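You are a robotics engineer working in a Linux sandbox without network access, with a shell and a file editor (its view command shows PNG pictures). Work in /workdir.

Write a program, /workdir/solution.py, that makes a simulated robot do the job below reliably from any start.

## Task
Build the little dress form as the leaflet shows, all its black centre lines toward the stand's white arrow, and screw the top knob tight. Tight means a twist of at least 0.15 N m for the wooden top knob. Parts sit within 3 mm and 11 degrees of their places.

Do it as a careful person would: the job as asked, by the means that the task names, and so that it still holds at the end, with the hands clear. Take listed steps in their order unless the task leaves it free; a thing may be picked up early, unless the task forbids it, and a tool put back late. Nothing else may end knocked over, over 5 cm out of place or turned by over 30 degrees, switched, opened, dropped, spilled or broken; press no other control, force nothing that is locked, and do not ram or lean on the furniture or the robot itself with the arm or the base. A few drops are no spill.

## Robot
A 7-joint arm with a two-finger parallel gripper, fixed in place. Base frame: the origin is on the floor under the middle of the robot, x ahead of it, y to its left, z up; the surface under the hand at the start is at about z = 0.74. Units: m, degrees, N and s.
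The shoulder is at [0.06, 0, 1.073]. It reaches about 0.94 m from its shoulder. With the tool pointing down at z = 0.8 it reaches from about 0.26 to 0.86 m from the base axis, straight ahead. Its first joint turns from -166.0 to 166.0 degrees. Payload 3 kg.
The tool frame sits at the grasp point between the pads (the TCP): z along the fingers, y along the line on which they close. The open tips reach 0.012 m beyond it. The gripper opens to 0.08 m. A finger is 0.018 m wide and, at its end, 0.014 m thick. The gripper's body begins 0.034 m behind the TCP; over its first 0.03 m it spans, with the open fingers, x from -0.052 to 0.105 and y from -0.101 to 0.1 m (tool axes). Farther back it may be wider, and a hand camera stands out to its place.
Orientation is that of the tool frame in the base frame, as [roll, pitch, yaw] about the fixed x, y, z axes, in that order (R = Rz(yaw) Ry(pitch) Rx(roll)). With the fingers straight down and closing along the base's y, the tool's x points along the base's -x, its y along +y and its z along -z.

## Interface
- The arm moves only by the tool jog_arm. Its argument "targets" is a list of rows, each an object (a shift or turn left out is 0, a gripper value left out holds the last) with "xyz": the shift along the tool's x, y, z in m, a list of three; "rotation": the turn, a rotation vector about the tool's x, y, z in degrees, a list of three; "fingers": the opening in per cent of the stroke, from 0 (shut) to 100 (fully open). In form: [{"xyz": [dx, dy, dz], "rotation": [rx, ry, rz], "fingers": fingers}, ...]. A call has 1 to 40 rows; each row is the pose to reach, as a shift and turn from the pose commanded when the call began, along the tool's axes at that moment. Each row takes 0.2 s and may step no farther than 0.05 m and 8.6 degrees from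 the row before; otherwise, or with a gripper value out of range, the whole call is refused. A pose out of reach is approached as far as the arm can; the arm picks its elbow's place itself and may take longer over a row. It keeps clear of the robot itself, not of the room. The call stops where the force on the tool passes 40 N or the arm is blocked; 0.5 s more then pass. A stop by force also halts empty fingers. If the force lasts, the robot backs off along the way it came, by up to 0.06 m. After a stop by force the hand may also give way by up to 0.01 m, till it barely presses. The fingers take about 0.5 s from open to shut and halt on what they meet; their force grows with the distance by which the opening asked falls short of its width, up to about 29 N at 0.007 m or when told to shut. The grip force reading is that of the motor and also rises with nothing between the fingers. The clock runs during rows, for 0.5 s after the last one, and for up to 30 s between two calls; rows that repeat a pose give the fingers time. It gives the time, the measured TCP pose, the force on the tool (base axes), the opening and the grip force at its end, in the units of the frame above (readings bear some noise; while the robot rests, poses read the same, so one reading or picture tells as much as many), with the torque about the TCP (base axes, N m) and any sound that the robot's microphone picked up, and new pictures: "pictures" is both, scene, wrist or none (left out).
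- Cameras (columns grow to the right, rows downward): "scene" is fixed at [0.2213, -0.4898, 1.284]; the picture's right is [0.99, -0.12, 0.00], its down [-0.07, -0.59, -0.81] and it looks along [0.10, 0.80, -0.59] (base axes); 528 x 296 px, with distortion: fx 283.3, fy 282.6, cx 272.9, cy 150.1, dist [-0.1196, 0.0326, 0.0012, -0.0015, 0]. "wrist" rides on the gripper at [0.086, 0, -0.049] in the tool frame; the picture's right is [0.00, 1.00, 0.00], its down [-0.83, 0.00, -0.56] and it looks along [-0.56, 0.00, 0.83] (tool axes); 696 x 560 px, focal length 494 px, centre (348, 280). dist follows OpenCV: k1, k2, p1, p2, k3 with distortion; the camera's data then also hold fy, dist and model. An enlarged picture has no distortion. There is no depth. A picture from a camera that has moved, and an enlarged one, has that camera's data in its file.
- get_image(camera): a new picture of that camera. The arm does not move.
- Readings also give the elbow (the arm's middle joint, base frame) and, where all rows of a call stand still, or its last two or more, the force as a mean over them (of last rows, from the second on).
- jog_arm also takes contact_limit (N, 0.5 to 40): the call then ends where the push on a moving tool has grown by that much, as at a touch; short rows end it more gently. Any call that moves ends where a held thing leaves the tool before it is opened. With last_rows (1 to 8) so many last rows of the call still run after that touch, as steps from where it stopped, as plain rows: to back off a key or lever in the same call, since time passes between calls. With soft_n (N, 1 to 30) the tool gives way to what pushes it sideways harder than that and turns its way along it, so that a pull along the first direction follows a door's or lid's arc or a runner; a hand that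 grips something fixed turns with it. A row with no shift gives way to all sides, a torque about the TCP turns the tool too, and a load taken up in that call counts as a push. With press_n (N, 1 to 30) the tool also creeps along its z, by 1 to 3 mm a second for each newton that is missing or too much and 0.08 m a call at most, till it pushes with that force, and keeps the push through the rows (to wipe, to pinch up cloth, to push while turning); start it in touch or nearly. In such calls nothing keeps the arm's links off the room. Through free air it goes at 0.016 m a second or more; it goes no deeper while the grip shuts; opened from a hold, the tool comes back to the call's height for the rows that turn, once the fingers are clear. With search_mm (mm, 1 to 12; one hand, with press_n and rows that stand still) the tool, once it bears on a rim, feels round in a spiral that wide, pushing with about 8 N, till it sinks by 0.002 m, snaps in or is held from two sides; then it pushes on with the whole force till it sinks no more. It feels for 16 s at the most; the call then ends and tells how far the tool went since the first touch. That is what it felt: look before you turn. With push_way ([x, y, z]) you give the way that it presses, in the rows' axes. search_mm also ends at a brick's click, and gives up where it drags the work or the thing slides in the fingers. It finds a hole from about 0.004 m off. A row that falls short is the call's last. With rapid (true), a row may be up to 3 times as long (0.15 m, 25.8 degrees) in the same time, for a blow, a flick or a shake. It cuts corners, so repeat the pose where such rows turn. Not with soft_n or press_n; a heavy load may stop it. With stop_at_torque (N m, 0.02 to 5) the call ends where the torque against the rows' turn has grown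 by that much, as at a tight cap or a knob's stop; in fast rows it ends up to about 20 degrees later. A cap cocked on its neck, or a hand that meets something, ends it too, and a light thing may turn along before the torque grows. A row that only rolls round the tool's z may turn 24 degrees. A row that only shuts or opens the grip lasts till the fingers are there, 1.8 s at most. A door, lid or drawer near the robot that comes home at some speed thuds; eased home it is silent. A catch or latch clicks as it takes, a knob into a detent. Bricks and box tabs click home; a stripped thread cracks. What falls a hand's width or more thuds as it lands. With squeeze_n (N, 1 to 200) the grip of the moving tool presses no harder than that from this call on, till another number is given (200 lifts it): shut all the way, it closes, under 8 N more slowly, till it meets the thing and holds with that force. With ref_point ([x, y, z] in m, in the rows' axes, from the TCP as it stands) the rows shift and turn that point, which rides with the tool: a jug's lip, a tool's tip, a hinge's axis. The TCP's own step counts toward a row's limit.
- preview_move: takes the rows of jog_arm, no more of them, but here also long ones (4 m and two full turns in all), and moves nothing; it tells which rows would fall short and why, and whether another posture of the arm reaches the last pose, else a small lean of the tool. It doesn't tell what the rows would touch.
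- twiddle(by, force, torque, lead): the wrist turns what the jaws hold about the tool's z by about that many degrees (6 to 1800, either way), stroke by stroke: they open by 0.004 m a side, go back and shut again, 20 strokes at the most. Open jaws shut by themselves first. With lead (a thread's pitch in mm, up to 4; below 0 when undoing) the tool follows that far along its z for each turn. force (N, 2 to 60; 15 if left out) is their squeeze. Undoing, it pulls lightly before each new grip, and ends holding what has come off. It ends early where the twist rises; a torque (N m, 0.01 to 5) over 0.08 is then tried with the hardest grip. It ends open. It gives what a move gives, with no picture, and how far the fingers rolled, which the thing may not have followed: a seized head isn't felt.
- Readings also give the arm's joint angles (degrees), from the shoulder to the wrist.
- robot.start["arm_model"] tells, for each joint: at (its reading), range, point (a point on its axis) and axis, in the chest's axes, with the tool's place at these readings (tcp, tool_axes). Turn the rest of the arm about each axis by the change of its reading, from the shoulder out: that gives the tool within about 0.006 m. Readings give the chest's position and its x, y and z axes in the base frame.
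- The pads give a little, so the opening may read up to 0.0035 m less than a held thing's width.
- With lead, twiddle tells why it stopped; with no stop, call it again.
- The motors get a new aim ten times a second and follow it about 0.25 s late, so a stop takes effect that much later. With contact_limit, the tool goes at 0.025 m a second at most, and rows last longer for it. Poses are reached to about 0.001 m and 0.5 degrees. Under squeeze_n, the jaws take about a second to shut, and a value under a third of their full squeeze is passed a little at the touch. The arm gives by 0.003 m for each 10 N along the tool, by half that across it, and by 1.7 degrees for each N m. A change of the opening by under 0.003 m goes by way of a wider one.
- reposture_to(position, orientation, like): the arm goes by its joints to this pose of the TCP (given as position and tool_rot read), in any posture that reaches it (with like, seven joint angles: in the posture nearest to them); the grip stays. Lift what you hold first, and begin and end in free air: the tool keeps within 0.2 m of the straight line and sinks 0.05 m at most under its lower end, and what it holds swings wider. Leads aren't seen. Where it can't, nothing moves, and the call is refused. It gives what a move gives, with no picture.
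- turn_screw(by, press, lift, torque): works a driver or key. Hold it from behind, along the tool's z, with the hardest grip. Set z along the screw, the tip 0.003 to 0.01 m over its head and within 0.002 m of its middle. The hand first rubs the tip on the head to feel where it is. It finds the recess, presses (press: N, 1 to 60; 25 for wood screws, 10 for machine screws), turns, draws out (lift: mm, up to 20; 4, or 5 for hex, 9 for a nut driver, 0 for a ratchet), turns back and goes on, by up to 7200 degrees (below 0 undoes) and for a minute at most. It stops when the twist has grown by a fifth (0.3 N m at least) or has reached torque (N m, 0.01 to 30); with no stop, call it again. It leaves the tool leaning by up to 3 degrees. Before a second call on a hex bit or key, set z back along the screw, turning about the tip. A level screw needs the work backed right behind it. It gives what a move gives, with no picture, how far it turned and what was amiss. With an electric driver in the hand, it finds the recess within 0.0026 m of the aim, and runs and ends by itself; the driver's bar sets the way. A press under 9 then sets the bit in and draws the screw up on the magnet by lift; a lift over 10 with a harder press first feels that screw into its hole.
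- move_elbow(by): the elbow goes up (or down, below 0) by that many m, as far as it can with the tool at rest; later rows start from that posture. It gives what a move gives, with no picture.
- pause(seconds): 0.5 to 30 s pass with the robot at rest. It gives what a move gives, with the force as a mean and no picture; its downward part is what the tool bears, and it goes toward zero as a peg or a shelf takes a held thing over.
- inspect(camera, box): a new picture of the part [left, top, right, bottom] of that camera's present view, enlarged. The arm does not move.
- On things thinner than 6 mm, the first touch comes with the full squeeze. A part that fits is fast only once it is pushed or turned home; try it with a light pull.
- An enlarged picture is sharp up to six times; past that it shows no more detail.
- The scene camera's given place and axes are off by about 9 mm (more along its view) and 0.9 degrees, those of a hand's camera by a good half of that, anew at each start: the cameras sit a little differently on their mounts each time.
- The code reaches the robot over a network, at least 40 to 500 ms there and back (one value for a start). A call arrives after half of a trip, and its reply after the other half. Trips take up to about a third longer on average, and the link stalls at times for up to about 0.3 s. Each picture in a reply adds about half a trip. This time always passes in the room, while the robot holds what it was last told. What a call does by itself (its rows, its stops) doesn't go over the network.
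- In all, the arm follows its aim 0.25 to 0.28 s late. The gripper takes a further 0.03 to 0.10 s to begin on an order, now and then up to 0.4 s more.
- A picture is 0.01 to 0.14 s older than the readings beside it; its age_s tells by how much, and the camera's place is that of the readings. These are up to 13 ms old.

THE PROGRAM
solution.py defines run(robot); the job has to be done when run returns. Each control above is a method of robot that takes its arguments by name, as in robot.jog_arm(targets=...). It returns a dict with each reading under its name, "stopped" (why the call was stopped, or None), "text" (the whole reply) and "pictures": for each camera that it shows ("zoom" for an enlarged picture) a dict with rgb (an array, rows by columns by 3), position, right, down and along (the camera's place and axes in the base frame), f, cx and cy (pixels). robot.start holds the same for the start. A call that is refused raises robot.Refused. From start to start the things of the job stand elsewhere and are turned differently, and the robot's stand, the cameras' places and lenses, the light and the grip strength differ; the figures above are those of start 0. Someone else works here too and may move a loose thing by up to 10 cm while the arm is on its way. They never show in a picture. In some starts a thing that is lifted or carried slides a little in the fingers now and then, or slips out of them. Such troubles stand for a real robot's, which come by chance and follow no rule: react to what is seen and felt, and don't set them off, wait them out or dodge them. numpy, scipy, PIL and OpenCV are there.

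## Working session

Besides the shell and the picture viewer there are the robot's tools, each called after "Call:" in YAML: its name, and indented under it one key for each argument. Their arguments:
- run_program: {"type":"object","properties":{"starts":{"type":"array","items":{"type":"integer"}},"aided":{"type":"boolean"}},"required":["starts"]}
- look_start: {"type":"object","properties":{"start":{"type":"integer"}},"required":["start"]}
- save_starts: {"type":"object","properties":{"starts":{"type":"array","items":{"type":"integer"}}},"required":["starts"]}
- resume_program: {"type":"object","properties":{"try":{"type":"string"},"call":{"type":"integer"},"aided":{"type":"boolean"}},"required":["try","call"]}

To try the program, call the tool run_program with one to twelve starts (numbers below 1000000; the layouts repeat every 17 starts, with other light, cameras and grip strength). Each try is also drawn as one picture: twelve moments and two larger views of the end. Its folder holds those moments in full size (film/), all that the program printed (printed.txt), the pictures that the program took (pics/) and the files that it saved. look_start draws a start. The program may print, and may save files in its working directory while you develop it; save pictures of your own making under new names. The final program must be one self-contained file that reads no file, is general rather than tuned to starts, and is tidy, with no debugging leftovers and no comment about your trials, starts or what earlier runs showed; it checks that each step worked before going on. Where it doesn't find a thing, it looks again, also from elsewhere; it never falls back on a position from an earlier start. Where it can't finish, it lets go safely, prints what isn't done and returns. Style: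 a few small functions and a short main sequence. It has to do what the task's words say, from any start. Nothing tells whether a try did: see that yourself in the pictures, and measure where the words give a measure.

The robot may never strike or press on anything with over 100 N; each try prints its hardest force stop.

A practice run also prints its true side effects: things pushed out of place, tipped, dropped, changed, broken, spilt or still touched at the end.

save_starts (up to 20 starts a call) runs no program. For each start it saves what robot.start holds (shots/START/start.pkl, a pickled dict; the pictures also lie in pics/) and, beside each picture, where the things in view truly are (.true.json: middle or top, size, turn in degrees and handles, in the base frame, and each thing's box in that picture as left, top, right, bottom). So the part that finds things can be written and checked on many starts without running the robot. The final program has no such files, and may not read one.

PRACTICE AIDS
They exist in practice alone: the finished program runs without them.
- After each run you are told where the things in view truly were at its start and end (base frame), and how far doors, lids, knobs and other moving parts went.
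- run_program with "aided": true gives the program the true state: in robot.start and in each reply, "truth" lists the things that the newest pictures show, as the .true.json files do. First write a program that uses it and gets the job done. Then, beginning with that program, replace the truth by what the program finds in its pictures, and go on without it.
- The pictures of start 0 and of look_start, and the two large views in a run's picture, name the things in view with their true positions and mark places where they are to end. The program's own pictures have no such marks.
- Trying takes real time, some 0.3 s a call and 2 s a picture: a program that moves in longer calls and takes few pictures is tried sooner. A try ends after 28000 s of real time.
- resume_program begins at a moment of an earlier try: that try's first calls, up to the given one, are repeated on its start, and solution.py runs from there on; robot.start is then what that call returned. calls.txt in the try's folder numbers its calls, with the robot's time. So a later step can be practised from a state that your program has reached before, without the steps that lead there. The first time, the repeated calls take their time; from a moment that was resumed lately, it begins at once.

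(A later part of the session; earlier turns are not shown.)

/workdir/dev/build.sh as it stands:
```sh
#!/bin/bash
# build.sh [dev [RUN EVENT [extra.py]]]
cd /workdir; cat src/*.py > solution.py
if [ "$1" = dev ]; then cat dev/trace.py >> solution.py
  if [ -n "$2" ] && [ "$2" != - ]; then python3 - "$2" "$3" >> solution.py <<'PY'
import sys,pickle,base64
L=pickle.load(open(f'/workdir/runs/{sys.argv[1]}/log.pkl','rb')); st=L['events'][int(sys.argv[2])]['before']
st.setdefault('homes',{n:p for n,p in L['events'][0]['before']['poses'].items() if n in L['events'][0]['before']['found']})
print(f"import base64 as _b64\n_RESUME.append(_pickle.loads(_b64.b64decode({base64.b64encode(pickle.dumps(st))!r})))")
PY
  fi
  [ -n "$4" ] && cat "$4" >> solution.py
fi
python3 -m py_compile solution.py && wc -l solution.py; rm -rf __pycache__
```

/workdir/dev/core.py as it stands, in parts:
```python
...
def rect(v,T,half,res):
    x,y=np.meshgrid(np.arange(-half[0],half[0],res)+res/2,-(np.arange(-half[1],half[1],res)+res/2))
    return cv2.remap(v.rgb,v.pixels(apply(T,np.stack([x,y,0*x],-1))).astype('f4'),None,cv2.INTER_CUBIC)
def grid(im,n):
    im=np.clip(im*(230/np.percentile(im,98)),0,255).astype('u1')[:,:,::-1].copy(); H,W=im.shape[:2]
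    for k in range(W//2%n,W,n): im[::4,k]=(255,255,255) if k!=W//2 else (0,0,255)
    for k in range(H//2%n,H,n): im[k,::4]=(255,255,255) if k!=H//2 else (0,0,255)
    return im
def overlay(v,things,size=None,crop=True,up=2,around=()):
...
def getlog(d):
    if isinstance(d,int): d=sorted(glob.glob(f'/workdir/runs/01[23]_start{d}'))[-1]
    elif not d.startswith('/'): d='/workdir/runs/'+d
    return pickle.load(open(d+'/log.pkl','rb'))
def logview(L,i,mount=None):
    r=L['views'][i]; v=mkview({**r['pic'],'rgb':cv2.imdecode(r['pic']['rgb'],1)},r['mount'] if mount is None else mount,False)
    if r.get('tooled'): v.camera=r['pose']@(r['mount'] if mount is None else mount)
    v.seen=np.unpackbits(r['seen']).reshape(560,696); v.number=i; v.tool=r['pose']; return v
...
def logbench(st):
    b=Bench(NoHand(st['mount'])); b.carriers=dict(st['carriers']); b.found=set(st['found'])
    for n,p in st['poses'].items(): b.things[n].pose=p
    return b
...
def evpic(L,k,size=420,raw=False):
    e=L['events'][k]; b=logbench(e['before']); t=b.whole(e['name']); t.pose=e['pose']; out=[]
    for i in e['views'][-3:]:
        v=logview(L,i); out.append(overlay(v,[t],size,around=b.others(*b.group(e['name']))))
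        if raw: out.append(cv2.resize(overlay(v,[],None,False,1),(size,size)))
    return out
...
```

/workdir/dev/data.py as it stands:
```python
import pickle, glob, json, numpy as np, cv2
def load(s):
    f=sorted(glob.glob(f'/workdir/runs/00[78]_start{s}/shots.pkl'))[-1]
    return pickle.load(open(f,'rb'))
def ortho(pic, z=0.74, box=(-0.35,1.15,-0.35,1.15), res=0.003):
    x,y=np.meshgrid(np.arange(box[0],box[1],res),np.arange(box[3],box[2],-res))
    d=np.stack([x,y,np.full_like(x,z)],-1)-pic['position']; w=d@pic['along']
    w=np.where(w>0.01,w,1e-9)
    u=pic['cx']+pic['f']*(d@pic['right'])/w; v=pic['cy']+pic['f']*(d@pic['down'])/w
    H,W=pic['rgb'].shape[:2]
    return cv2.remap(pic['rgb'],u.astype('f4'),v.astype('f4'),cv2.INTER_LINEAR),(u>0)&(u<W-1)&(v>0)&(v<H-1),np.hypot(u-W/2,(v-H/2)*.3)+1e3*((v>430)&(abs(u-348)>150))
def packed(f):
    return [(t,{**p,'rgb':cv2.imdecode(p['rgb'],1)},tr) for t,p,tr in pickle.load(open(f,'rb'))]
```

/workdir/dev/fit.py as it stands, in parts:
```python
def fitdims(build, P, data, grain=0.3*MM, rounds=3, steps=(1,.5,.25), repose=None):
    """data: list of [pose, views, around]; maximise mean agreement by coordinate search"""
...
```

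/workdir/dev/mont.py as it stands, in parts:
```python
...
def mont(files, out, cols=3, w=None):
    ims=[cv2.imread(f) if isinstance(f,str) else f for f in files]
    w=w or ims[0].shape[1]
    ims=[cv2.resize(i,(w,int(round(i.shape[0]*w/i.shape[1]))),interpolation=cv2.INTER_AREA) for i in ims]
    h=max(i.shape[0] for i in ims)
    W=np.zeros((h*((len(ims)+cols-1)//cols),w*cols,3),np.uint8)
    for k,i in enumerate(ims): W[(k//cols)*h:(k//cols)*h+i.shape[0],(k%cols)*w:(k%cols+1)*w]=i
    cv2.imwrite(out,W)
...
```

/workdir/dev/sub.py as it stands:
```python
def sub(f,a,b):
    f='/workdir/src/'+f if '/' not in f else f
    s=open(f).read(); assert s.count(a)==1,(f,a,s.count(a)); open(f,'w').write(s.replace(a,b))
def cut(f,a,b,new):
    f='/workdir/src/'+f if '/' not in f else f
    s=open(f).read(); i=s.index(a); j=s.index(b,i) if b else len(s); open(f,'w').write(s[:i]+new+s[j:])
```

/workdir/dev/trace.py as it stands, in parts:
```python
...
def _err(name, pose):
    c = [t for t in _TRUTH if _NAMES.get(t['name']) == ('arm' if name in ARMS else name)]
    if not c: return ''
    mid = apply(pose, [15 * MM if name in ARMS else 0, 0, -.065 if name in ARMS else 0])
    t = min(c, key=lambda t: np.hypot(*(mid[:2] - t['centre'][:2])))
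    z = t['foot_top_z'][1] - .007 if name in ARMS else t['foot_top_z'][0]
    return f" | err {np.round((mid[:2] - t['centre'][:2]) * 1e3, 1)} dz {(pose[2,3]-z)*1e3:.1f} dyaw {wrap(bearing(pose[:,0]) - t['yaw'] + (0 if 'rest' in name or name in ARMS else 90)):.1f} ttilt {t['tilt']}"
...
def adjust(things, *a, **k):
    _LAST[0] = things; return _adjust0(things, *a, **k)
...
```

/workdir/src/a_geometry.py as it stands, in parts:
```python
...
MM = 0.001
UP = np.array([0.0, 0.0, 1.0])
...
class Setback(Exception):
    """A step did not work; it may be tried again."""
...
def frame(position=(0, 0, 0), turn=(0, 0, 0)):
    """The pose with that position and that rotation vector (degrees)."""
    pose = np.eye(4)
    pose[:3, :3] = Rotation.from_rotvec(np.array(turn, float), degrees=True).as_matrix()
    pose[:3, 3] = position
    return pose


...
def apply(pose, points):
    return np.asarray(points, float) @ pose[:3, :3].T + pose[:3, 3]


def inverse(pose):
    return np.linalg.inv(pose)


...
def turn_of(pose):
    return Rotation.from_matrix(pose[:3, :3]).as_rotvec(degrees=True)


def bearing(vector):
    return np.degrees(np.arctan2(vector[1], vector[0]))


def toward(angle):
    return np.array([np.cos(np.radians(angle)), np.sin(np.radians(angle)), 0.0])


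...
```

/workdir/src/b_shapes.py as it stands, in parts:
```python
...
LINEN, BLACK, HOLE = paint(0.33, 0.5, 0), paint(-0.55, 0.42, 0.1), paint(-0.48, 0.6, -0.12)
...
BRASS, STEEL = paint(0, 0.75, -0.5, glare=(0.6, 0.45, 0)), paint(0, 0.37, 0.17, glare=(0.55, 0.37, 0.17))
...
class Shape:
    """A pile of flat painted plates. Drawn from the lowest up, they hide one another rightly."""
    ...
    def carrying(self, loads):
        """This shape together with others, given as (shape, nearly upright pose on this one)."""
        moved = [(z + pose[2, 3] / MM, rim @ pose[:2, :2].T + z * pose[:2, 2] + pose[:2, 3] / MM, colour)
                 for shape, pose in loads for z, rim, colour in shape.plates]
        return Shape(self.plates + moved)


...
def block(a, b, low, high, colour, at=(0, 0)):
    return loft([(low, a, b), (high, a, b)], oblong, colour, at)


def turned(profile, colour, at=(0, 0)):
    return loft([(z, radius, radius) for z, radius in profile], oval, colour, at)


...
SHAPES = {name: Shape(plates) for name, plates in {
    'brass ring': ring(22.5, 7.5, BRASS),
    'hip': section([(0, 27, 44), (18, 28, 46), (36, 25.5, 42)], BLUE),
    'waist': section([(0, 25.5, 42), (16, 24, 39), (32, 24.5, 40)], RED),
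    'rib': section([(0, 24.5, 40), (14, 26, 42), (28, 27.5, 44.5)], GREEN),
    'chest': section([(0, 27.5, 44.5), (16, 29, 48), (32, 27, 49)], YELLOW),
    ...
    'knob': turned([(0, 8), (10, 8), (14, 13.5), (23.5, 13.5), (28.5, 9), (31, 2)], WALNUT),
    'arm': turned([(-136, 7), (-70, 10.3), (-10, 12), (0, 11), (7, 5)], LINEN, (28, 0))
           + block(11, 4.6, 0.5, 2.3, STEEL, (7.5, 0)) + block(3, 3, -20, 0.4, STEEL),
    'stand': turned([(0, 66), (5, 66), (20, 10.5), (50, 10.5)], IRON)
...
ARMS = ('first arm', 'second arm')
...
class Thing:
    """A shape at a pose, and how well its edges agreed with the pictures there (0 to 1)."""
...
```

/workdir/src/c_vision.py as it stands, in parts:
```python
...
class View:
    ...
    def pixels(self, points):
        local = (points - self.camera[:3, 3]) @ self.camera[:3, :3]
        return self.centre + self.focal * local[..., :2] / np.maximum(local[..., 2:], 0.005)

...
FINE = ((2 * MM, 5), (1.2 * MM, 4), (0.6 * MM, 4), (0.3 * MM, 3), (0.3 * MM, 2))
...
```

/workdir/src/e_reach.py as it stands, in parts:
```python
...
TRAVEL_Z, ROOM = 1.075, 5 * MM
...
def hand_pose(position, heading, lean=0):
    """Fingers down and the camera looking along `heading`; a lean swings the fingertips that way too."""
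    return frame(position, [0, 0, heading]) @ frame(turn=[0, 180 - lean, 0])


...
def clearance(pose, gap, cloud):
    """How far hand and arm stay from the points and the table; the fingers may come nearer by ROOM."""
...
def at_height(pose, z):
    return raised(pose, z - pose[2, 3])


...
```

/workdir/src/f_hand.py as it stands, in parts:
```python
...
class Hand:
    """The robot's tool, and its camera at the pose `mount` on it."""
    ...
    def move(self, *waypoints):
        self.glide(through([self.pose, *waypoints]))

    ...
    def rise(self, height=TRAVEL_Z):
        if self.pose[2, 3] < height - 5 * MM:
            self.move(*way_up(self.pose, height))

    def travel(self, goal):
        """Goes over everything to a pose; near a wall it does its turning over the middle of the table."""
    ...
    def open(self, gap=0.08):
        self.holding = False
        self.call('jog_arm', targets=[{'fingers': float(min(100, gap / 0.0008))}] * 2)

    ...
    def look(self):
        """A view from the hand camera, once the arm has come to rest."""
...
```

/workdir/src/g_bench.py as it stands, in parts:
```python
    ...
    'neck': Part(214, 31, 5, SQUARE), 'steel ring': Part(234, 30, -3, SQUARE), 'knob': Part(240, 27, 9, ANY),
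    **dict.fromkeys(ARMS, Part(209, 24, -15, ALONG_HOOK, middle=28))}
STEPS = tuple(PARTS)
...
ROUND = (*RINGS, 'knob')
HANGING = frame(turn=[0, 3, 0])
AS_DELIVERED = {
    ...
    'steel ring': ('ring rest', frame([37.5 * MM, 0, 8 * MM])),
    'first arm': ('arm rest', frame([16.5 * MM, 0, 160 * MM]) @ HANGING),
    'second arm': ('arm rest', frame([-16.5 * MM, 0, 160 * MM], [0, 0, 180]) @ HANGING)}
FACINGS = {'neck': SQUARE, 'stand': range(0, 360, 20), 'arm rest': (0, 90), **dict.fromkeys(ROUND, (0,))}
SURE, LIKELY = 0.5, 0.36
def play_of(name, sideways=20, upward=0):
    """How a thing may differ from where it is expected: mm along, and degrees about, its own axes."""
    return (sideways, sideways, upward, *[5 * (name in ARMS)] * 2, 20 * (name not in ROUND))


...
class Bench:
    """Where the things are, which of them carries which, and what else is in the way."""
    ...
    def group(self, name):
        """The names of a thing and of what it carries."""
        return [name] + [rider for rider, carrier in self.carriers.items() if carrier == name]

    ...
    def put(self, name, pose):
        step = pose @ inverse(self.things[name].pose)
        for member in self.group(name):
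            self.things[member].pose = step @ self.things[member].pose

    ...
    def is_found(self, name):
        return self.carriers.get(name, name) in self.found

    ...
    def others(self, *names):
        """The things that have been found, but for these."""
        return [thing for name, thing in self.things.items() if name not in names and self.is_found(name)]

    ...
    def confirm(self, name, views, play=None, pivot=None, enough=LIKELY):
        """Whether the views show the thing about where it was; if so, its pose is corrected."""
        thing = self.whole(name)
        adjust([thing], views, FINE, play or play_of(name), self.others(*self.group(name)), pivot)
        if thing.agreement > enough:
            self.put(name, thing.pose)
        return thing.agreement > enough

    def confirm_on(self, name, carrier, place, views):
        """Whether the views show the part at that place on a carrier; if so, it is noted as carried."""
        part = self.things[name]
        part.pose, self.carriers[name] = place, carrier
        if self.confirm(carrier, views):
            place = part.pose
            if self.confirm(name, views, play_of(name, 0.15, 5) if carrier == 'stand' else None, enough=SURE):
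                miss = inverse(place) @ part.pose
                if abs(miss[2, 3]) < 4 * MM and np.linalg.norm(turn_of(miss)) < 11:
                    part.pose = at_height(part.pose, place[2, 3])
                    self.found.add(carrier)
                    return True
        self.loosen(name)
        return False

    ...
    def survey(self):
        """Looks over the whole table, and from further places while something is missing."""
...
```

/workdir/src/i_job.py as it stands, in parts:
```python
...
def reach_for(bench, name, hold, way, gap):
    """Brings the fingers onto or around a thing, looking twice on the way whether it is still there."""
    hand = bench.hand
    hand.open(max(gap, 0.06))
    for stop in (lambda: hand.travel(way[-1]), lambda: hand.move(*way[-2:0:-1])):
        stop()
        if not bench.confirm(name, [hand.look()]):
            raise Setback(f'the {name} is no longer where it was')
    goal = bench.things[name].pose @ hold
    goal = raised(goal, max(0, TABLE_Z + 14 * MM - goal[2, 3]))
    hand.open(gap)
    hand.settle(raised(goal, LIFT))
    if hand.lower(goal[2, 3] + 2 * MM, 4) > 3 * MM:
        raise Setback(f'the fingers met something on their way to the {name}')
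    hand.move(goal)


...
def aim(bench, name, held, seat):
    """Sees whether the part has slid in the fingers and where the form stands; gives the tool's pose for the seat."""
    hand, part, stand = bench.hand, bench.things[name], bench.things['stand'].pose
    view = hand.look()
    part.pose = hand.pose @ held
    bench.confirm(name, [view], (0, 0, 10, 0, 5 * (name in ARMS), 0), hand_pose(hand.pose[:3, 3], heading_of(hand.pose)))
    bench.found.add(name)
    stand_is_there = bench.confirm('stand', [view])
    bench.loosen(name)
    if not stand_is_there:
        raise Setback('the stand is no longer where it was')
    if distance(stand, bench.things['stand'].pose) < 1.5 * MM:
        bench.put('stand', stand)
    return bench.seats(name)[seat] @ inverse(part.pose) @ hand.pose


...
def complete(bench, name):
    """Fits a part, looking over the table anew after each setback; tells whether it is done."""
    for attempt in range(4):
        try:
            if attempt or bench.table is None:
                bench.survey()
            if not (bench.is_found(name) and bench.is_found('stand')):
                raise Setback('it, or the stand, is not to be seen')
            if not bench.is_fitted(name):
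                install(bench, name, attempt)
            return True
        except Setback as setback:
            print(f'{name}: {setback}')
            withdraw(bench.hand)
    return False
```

```bash
cd /workdir; cat > dev/t.py <<'EOF'
exec(open('dev/core.py').read())
L=getlog('021_start55')
mont(evpic(L,4,600,True)+evpic(L,5,600,True),2,'m.png') if 0 else None
ims=evpic(L,4,600,True)+evpic(L,5,600,True)
cv2.imwrite('m.png',np.vstack([np.hstack(ims[:2]),np.hstack(ims[2:])]))
for t in L['views'][7]['truth']: 
    if 'arm' in t['name']: print(t)
EOF
python3 dev/t.py; cat dev/mont.py dev/fit.py
```

```text
{'name': 'padded arm', 'centre': [0.498, 0.57, 0.835], 'size': [0.044, 0.024, 0.142], 'yaw': -6.0, 'tilt': 3, 'foot_top_z': [0.764, 0.907]}
{'name': 'padded arm', 'centre': [0.436, 0.576, 0.835], 'size': [0.044, 0.024, 0.142], 'yaw': 174.0, 'tilt': 3, 'foot_top_z': [0.764, 0.907]}
{'name': 'arm rest', 'centre': [0.467, 0.573, 0.82], 'size': [0.07, 0.07, 0.16], 'yaw': -6.0, 'tilt': 0, 'foot_top_z': [0.74, 0.9]}
import sys, cv2, numpy as np
def mont(files, out, cols=3, w=None):
    ims=[cv2.imread(f) if isinstance(f,str) else f for f in files]
    w=w or ims[0].shape[1]
    ims=[cv2.resize(i,(w,int(round(i.shape[0]*w/i.shape[1]))),interpolation=cv2.INTER_AREA) for i in ims]
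    h=max(i.shape[0] for i in ims)
    W=np.zeros((h*((len(ims)+cols-1)//cols),w*cols,3),np.uint8)
    for k,i in enumerate(ims): W[(k//cols)*h:(k//cols)*h+i.shape[0],(k%cols)*w:(k%cols+1)*w]=i
    cv2.imwrite(out,W)
if __name__=='__main__':
    mont(sys.argv[4:], sys.argv[1], int(sys.argv[2]), int(sys.argv[3]))
def fitdims(build, P, data, grain=0.3*MM, rounds=3, steps=(1,.5,.25), repose=None):
    """data: list of [pose, views, around]; maximise mean agreement by coordinate search"""
    def score(P):
        sh=build(**P); a=[]
        for pose,V,around in data:
            for v in V:
                e=match_edges(Thing(sh,pose),around,v,grain,2)
                if e: a.append(e.agreement)
        return np.concatenate(a).mean()
    for st in steps:
        if repose:
            for d in data: t=Thing(build(**P),d[0]); repose(t,d); d[0]=t.pose
        best=score(P)
        for k in P:
            for sg in (1,-1):
                moved=False
                for _ in range(5):
                    Q={**P,k:P[k]+sg*st}; s=score(Q)
                    if s>best+1e-4: P,best,moved=Q,s,True
                    else: break
                if moved: break
        print(round(best,3),P,flush=True)
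    return P
```

View /workdir/m.png

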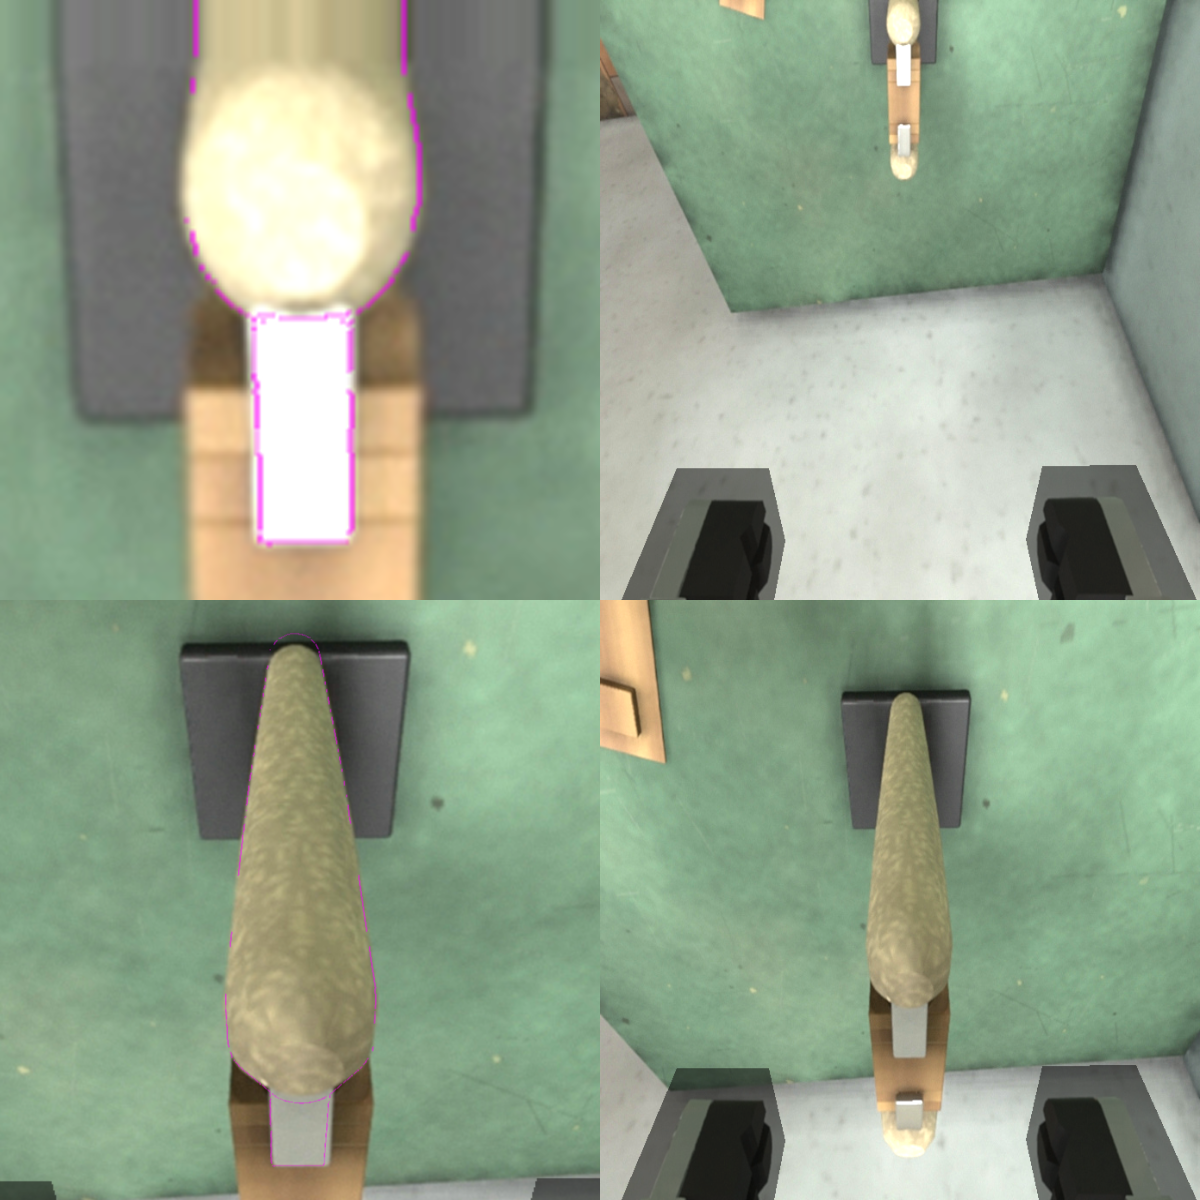

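```bash
cd /workdir; cat > dev/x_armviews.py <<'EOF'

def _run0(robot):
    bench = Bench(Hand(robot)); hand = bench.hand
    bench.survey()
    rest = bench.things['arm rest'].pose; cloud = np.vstack([bench.fixtures] + [t.cloud for t in bench.others()])
    views = []
    for turn, lean, back, z in [(90, 25, .04, .2), (130, 25, .04, .2), (180, 20, .06, .2), (-130, 25, .04, .2), (-90, 25, .04, .2), (-90, 40, .1, .17), (90, 40, .1, .17), (50, 25, .04, .2), (-50, 25, .04, .2), (90, -25, -.02, .24), (-90, -25, -.02, .24)]:
        h = bearing(rest[:, 0]) + turn
        pose = hand_pose(rest[:3, 3] + z * UP - back * toward(h), h, lean)
        if clearance(pose, .08, cloud) > .012 and clearance(at_height(pose, TRAVEL_Z), .08, cloud) > .012:
            hand.travel(at_height(pose, TRAVEL_Z)); hand.move(pose); views.append(hand.look()); print('view', views[-1].number, turn, lean)
    bench.confirm('arm rest', views)
    hand.rise()
EOF
dev/build.sh dev 020_start55 81 dev/x_armviews.py
```

```text
1383 solution.py
```

Call:
resume_program:
  try: "020_start55"
  call: 366
  aided: true

```text
start 55: the program ran to its end; ended at 1068 s after 43 calls; force stops 0; side effects: none; picture: runs/022_start55/film.png
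truly, at the start (base frame, m): form stand middle [0.154, 0.466, 0.864], turned 35.0 degrees; brass seat ring middle [0.354, 0.445, 0.751], turned 158.0 degrees; hip section middle [-0.033, 0.511, 0.758], turned -135.0 degrees; waist section middle [0.554, 0.315, 0.756], turned 180.0 degrees; rib section middle [-0.161, 0.527, 0.754], turned -118.0 degrees; chest section middle [0.6, 0.422, 0.756], turned 66.0 degrees; shoulder section middle [0.299, 0.669, 0.755], turned 48.0 degrees; neck section middle [0.01, 0.402, 0.75], turned 45.0 degrees; steel neck ring middle [0.419, 0.418, 0.751], turned 158.0 degrees; padded arm middle [0.498, 0.57, 0.835], turned -6.0 degrees; padded arm middle [0.436, 0.576, 0.835], turned 174.0 degrees; wooden top knob middle [0.449, 0.328, 0.755], turned 49.0 degrees; dress form leaflet middle [-0.023, 0.719, 0.873], turned 1.0 degrees
truly, at the end (base frame, m): form stand middle [0.154, 0.466, 0.864], turned 35.0 degrees; hip section middle [0.154, 0.466, 0.814], turned 36.0 degrees; waist section middle [0.154, 0.466, 0.848], turned 34.0 degrees; chest section middle [0.154, 0.465, 0.908], turned 35.0 degrees; shoulder section middle [0.154, 0.465, 0.939], turned 34.0 degrees; neck section middle [0.154, 0.465, 0.963], turned 33.0 degrees; steel neck ring middle [0.153, 0.465, 0.976], turned 2.0 degrees; padded arm middle [0.498, 0.57, 0.835], turned -6.0 degrees; padded arm middle [0.436, 0.576, 0.835], turned 174.0 degrees; wooden top knob middle [0.154, 0.466, 0.995], turned 177.0 degrees; arm rest middle [0.467, 0.573, 0.82], turned -6.0 degrees; ring rest middle [0.384, 0.433, 0.744], turned -22.0 degrees
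```

```bash
cd /workdir; grep "view\|arm rest" runs/022_start55/printed.txt | cut -c1-200; cat > dev/t.py <<'EOF'
exec(open('dev/core.py').read())
L=getlog('022_start55'); e=L['events'][-1]; b=logbench(e['before']); b.put('arm rest',e['pose'])
ims=[]
for i in e['views']:
    v=logview(L,i); v.camera=v.camera
    im=overlay(v,[b.things[n] for n in b.group('arm rest')],None,False,2)
    c=(v.pixels(apply(e['pose'],[0,0,.155]))+.5)*2
    ims.append(cv2.getRectSubPix(im,(640,420),(float(c[0]),float(c[1]))))
mont(ims[:6],'m.png',2)
EOF
python3 dev/t.py
```

```text
  e0 #18 confirm arm rest v[3, 4, 5] ok 0.75 (467.1,573.3,740.0) yaw 173.6 tilt 0.0 step [ 0.1 -0.2  0. ] [ 0.  0. -0.]
  mount [-0.14  1.91  0.16] [0.24 0.   0.05] 6 views [0.76, 0.68, 0.81]
view 6 180 20
view 7 -130 25
view 8 -90 25
view 9 -90 40
view 10 -50 25
  e4 #42 confirm arm rest v[8, 9, 10] ok 0.48 (467.2,573.6,740.0) yaw 174.8 tilt 0.0 step [-0.2 -0.6  0. ] [0.  0.  1.1] | err [0.2 0.6] dz 0.0 dyaw -179.2 ttilt 0
```

View /workdir/m.png

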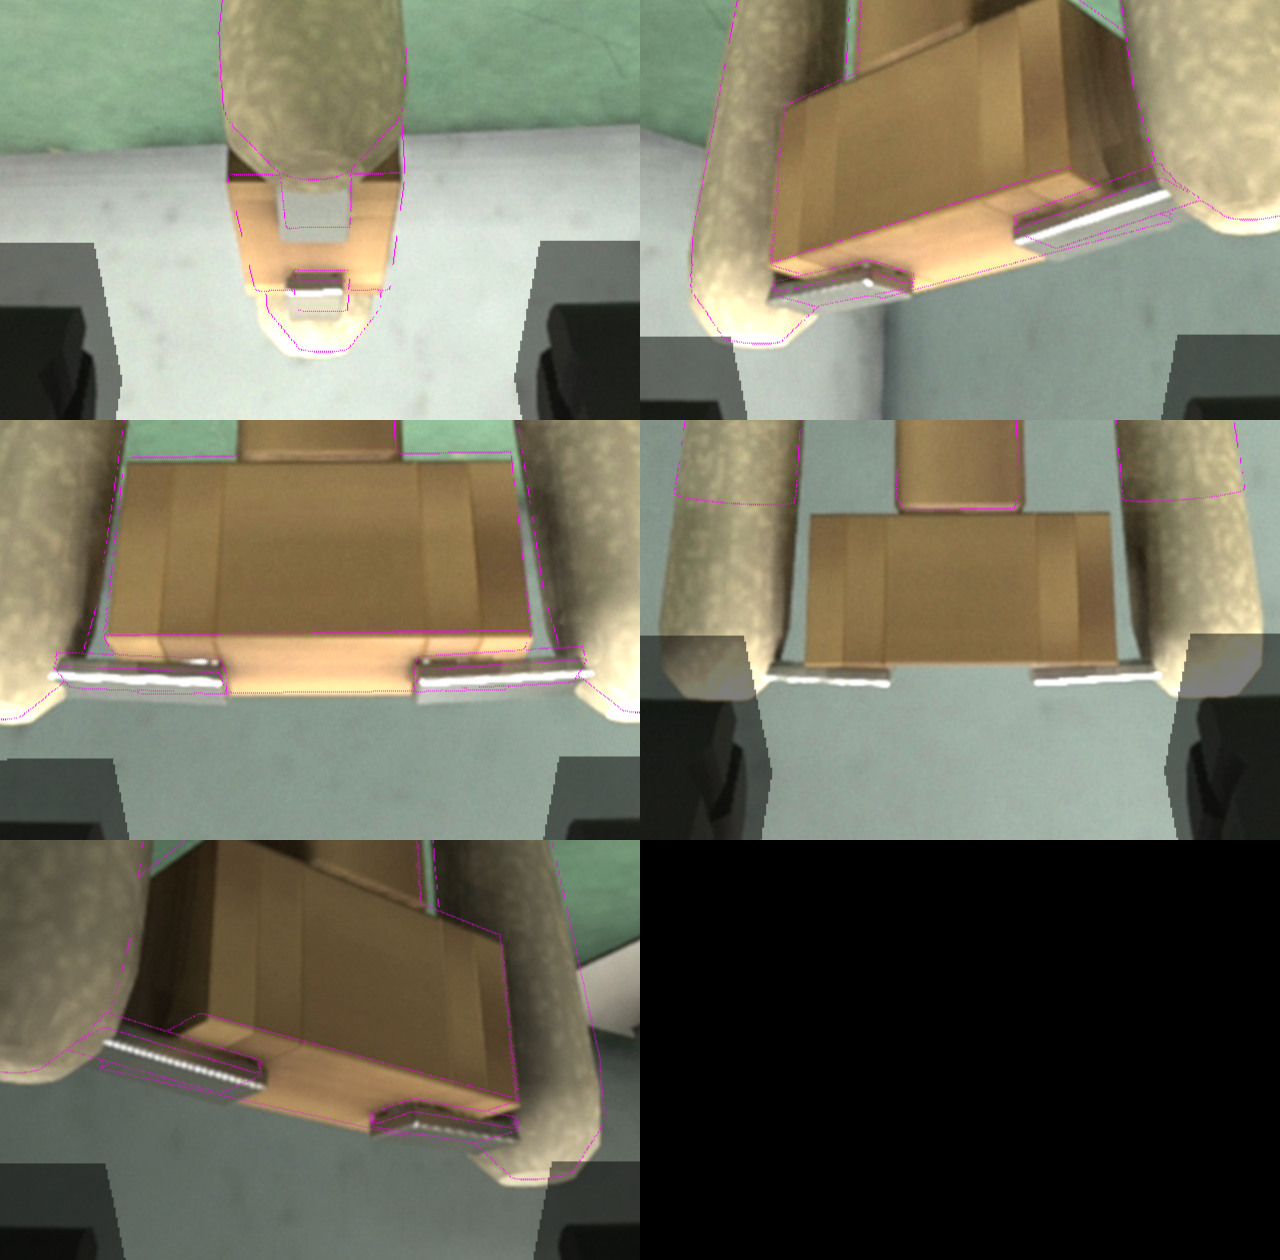

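```bash
cd /workdir; cat > dev/t.py <<'EOF'
exec(open('dev/core.py').read())
L=getlog('022_start55'); e=L['events'][-1]; b=logbench(e['before']); b.put('arm rest',e['pose'])
v=logview(L,9); T=e['pose']
s=np.sign((inverse(T)@v.camera)[1,3]); print((inverse(T)@v.camera)[:3,3])
ims=[]
for y,half,z,res in ((12,(.05,.022),.152,.0001),(5,(.05,.012),.162,.0001),(0,(.05,.02),.155,.0001)):
    ims.append(grid(rect(v,T@frame([0,s*y*MM,z],[90,0,0]),half,res),50))
a=np.vstack(ims); bb=grid(rect(v,T@frame([0,0,.095],[90,0,0]),(.05,.081),.00015),67)[:a.shape[0]]
cv2.imwrite('m.png',np.hstack([a,bb]))
EOF
python3 dev/t.py
```

```text
[0.00312991 0.19133801 0.15239744]
```

View /workdir/m.png

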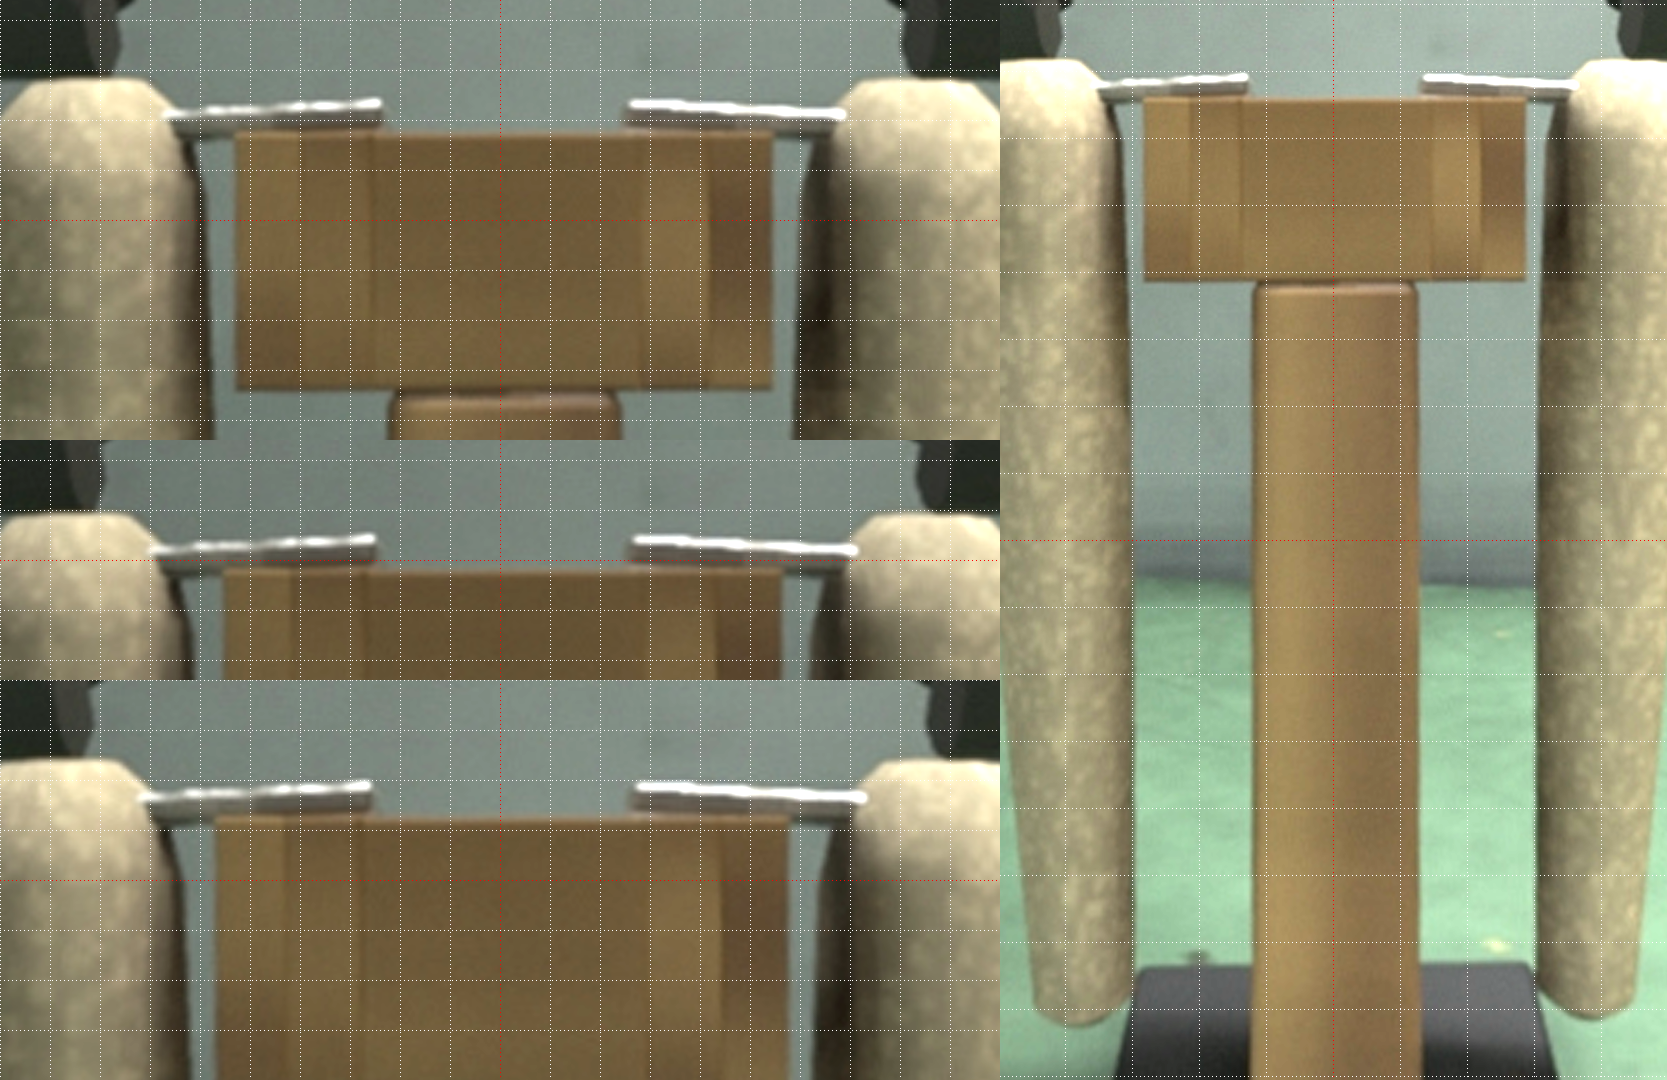

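```bash
cd /workdir; cat > dev/t.py <<'EOF'
exec(open('dev/core.py').read()); exec(open('dev/fit.py').read())
L=getlog('022_start55'); e=L['events'][-1]; b=logbench(e['before']); T=e['pose']
V=[logview(L,i) for i in e['views'] if i!=9]
L2=getlog('021_start55'); V+=[logview(L2,7)]
def arm(c,r0,r1,r2,r3,r4,r5,zb,z3,z4,z5,x0,w,th,**k):
    return Shape(turned([(zb,r0),(zb+3,r1),(-70,r2),(z3,r3),(z4,r4),(z5,r5)],LINEN,(c,0))+block((17+x0)/2,w,0,th,STEEL,((17-x0)/2,0))+block(3,3,-20,0,STEEL))
def build(hx,hz,tl,**k):
    A=arm(**k); H=frame(turn=[0,tl,0])
    return SHAPES['arm rest'].carrying([(A,frame([hx*MM,0,hz*MM])@H),(A,frame([-hx*MM,0,hz*MM],[0,0,180])@H)])
P=dict(hx=17,hz=160.5,tl=2,c=26,r0=4,r1=7,r2=10.3,r3=12,r4=11,r5=5,zb=-137,z3=-10,z4=0,z5=7,x0=4,w=5,th=3)
def repose(t,d):
    sh,_=adjust([t],d[1],FINE[2:],(5,5,0,0,0,5),camera_play=(2,2,2,.3,.3,.3)); print(np.round(sh[:3,3]*1e3,1),np.round(turn_of(sh),2),t.agreement)
    for v in d[1]: v.camera=v.camera@sh
D=[[T,V,[]]]
P=fitdims(build,P,D,steps=(.5,.25,.25),repose=repose)
ims=[]
for v in V:
    im=overlay(v,[Thing(build(**P),D[0][0])],None,False,2); c=(v.pixels(apply(T,[0,0,.155]))+.5)*2
    ims.append(cv2.getRectSubPix(im,(560,320),(float(c[0]),float(c[1]))))
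mont(ims[:4],'m.png',2)
EOF
time python3 dev/t.py
```

```text
[0.5 0.2 0.3] [ 0.4  -0.11 -0.05] 0.584597654193146
0.609 {'hx': 17, 'hz': 159.5, 'tl': 2, 'c': 26, 'r0': 4, 'r1': 7, 'r2': 10.3, 'r3': 12, 'r4': 11.5, 'r5': 5, 'zb': -136.5, 'z3': -10, 'z4': 0.5, 'z5': 7, 'x0': 3.5, 'w': 5, 'th': 3}
[ 0.2 -0.1  0. ] [ 0.01 -0.06  0.04] 0.6121098201204298
0.627 {'hx': 17.25, 'hz': 159.5, 'tl': 2.25, 'c': 26, 'r0': 4, 'r1': 7, 'r2': 10.3, 'r3': 12, 'r4': 11.25, 'r5': 5.25, 'zb': -136.5, 'z3': -9.75, 'z4': 0.75, 'z5': 6.75, 'x0': 4.0, 'w': 5, 'th': 3}
[ 0.1 -0.1  0.1] [-0.01 -0.03  0.02] 0.6270936328502339
0.629 {'hx': 17.25, 'hz': 159.5, 'tl': 2.25, 'c': 26, 'r0': 4, 'r1': 7, 'r2': 10.05, 'r3': 12, 'r4': 11.0, 'r5': 5.25, 'zb': -136.75, 'z3': -10.0, 'z4': 1.25, 'z5': 6.75, 'x0': 4.0, 'w': 5, 'th': 3}
real	0m38.080s
user	0m37.376s
sys	0m0.591s
```

```bash
cd /workdir; python3 - <<'EOF'
exec(open('dev/sub.py').read())
sub('b_shapes.py','''turned([(-136, 7), (-70, 10.3), (-10, 12), (0, 11), (7, 5)], LINEN, (28, 0))
           + block(11, 4.6, 0.5, 2.3, STEEL, (7.5, 0)) + block(3, 3, -20, 0.4, STEEL),''','''turned([(-137, 4), (-134, 7), (-70, 10), (-10, 12), (1, 11), (7, 5)], LINEN, (26, 0))
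           + block(10.5, 5, 0, 3, STEEL, (6.5, 0)) + block(3, 3, -20, 0, STEEL),''')
sub('g_bench.py','middle=28','middle=26')
sub('g_bench.py','HANGING = frame(turn=[0, 3, 0])','HANGING = frame(turn=[0, 2.2, 0])')
sub('g_bench.py','frame([16.5 * MM','frame([17 * MM')
sub('g_bench.py','frame([-16.5 * MM','frame([-17 * MM')
sub('g_bench.py',"    return (sideways, sideways, upward, *[5 * (name in ARMS)] * 2, 20 * (name not in ROUND))","    return (0.2, 0.2, upward, 0.2, 0.2, 3) if name in ARMS else (sideways, sideways, upward, 0, 0, 20 * (name not in ROUND))")
sub('g_bench.py',"if self.confirm(name, views, play_of(name, 0.15, 5) if carrier == 'stand' else None, enough=SURE):","if self.confirm(name, views, play_of(name, 0.15, 5) if carrier == 'stand' else None, enough=0.43):")
sub('i_job.py','''        if not bench.confirm(name, [hand.look()]):
''','''        views = [hand.look()]
        if name in ARMS:
            bench.confirm('arm rest', views)
        if not bench.confirm(name, views):
''')
sub('i_job.py',"(0, 0, 10, 0, 5 * (name in ARMS), 0)","(0, 0, 10, 0, 2 * (name in ARMS), 2 * (name in ARMS))")
sub('i_job.py','''            if not (bench.is_found(name) and bench.is_found('stand')):
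                raise Setback('it, or the stand, is not to be seen')
''','''            if not (bench.is_found(name) and bench.is_found('stand')):
                print(f'{name}: it, or the stand, is not to be seen')
                return False
''')
sub('dev/trace.py',"[15 * MM if name in ARMS else 0, 0, -.065 if name in ARMS else 0]","[16.6 * MM if name in ARMS else 0, 0, -.065 if name in ARMS else 0]")
EOF
dev/build.sh dev
```

```text
1372 solution.py
```

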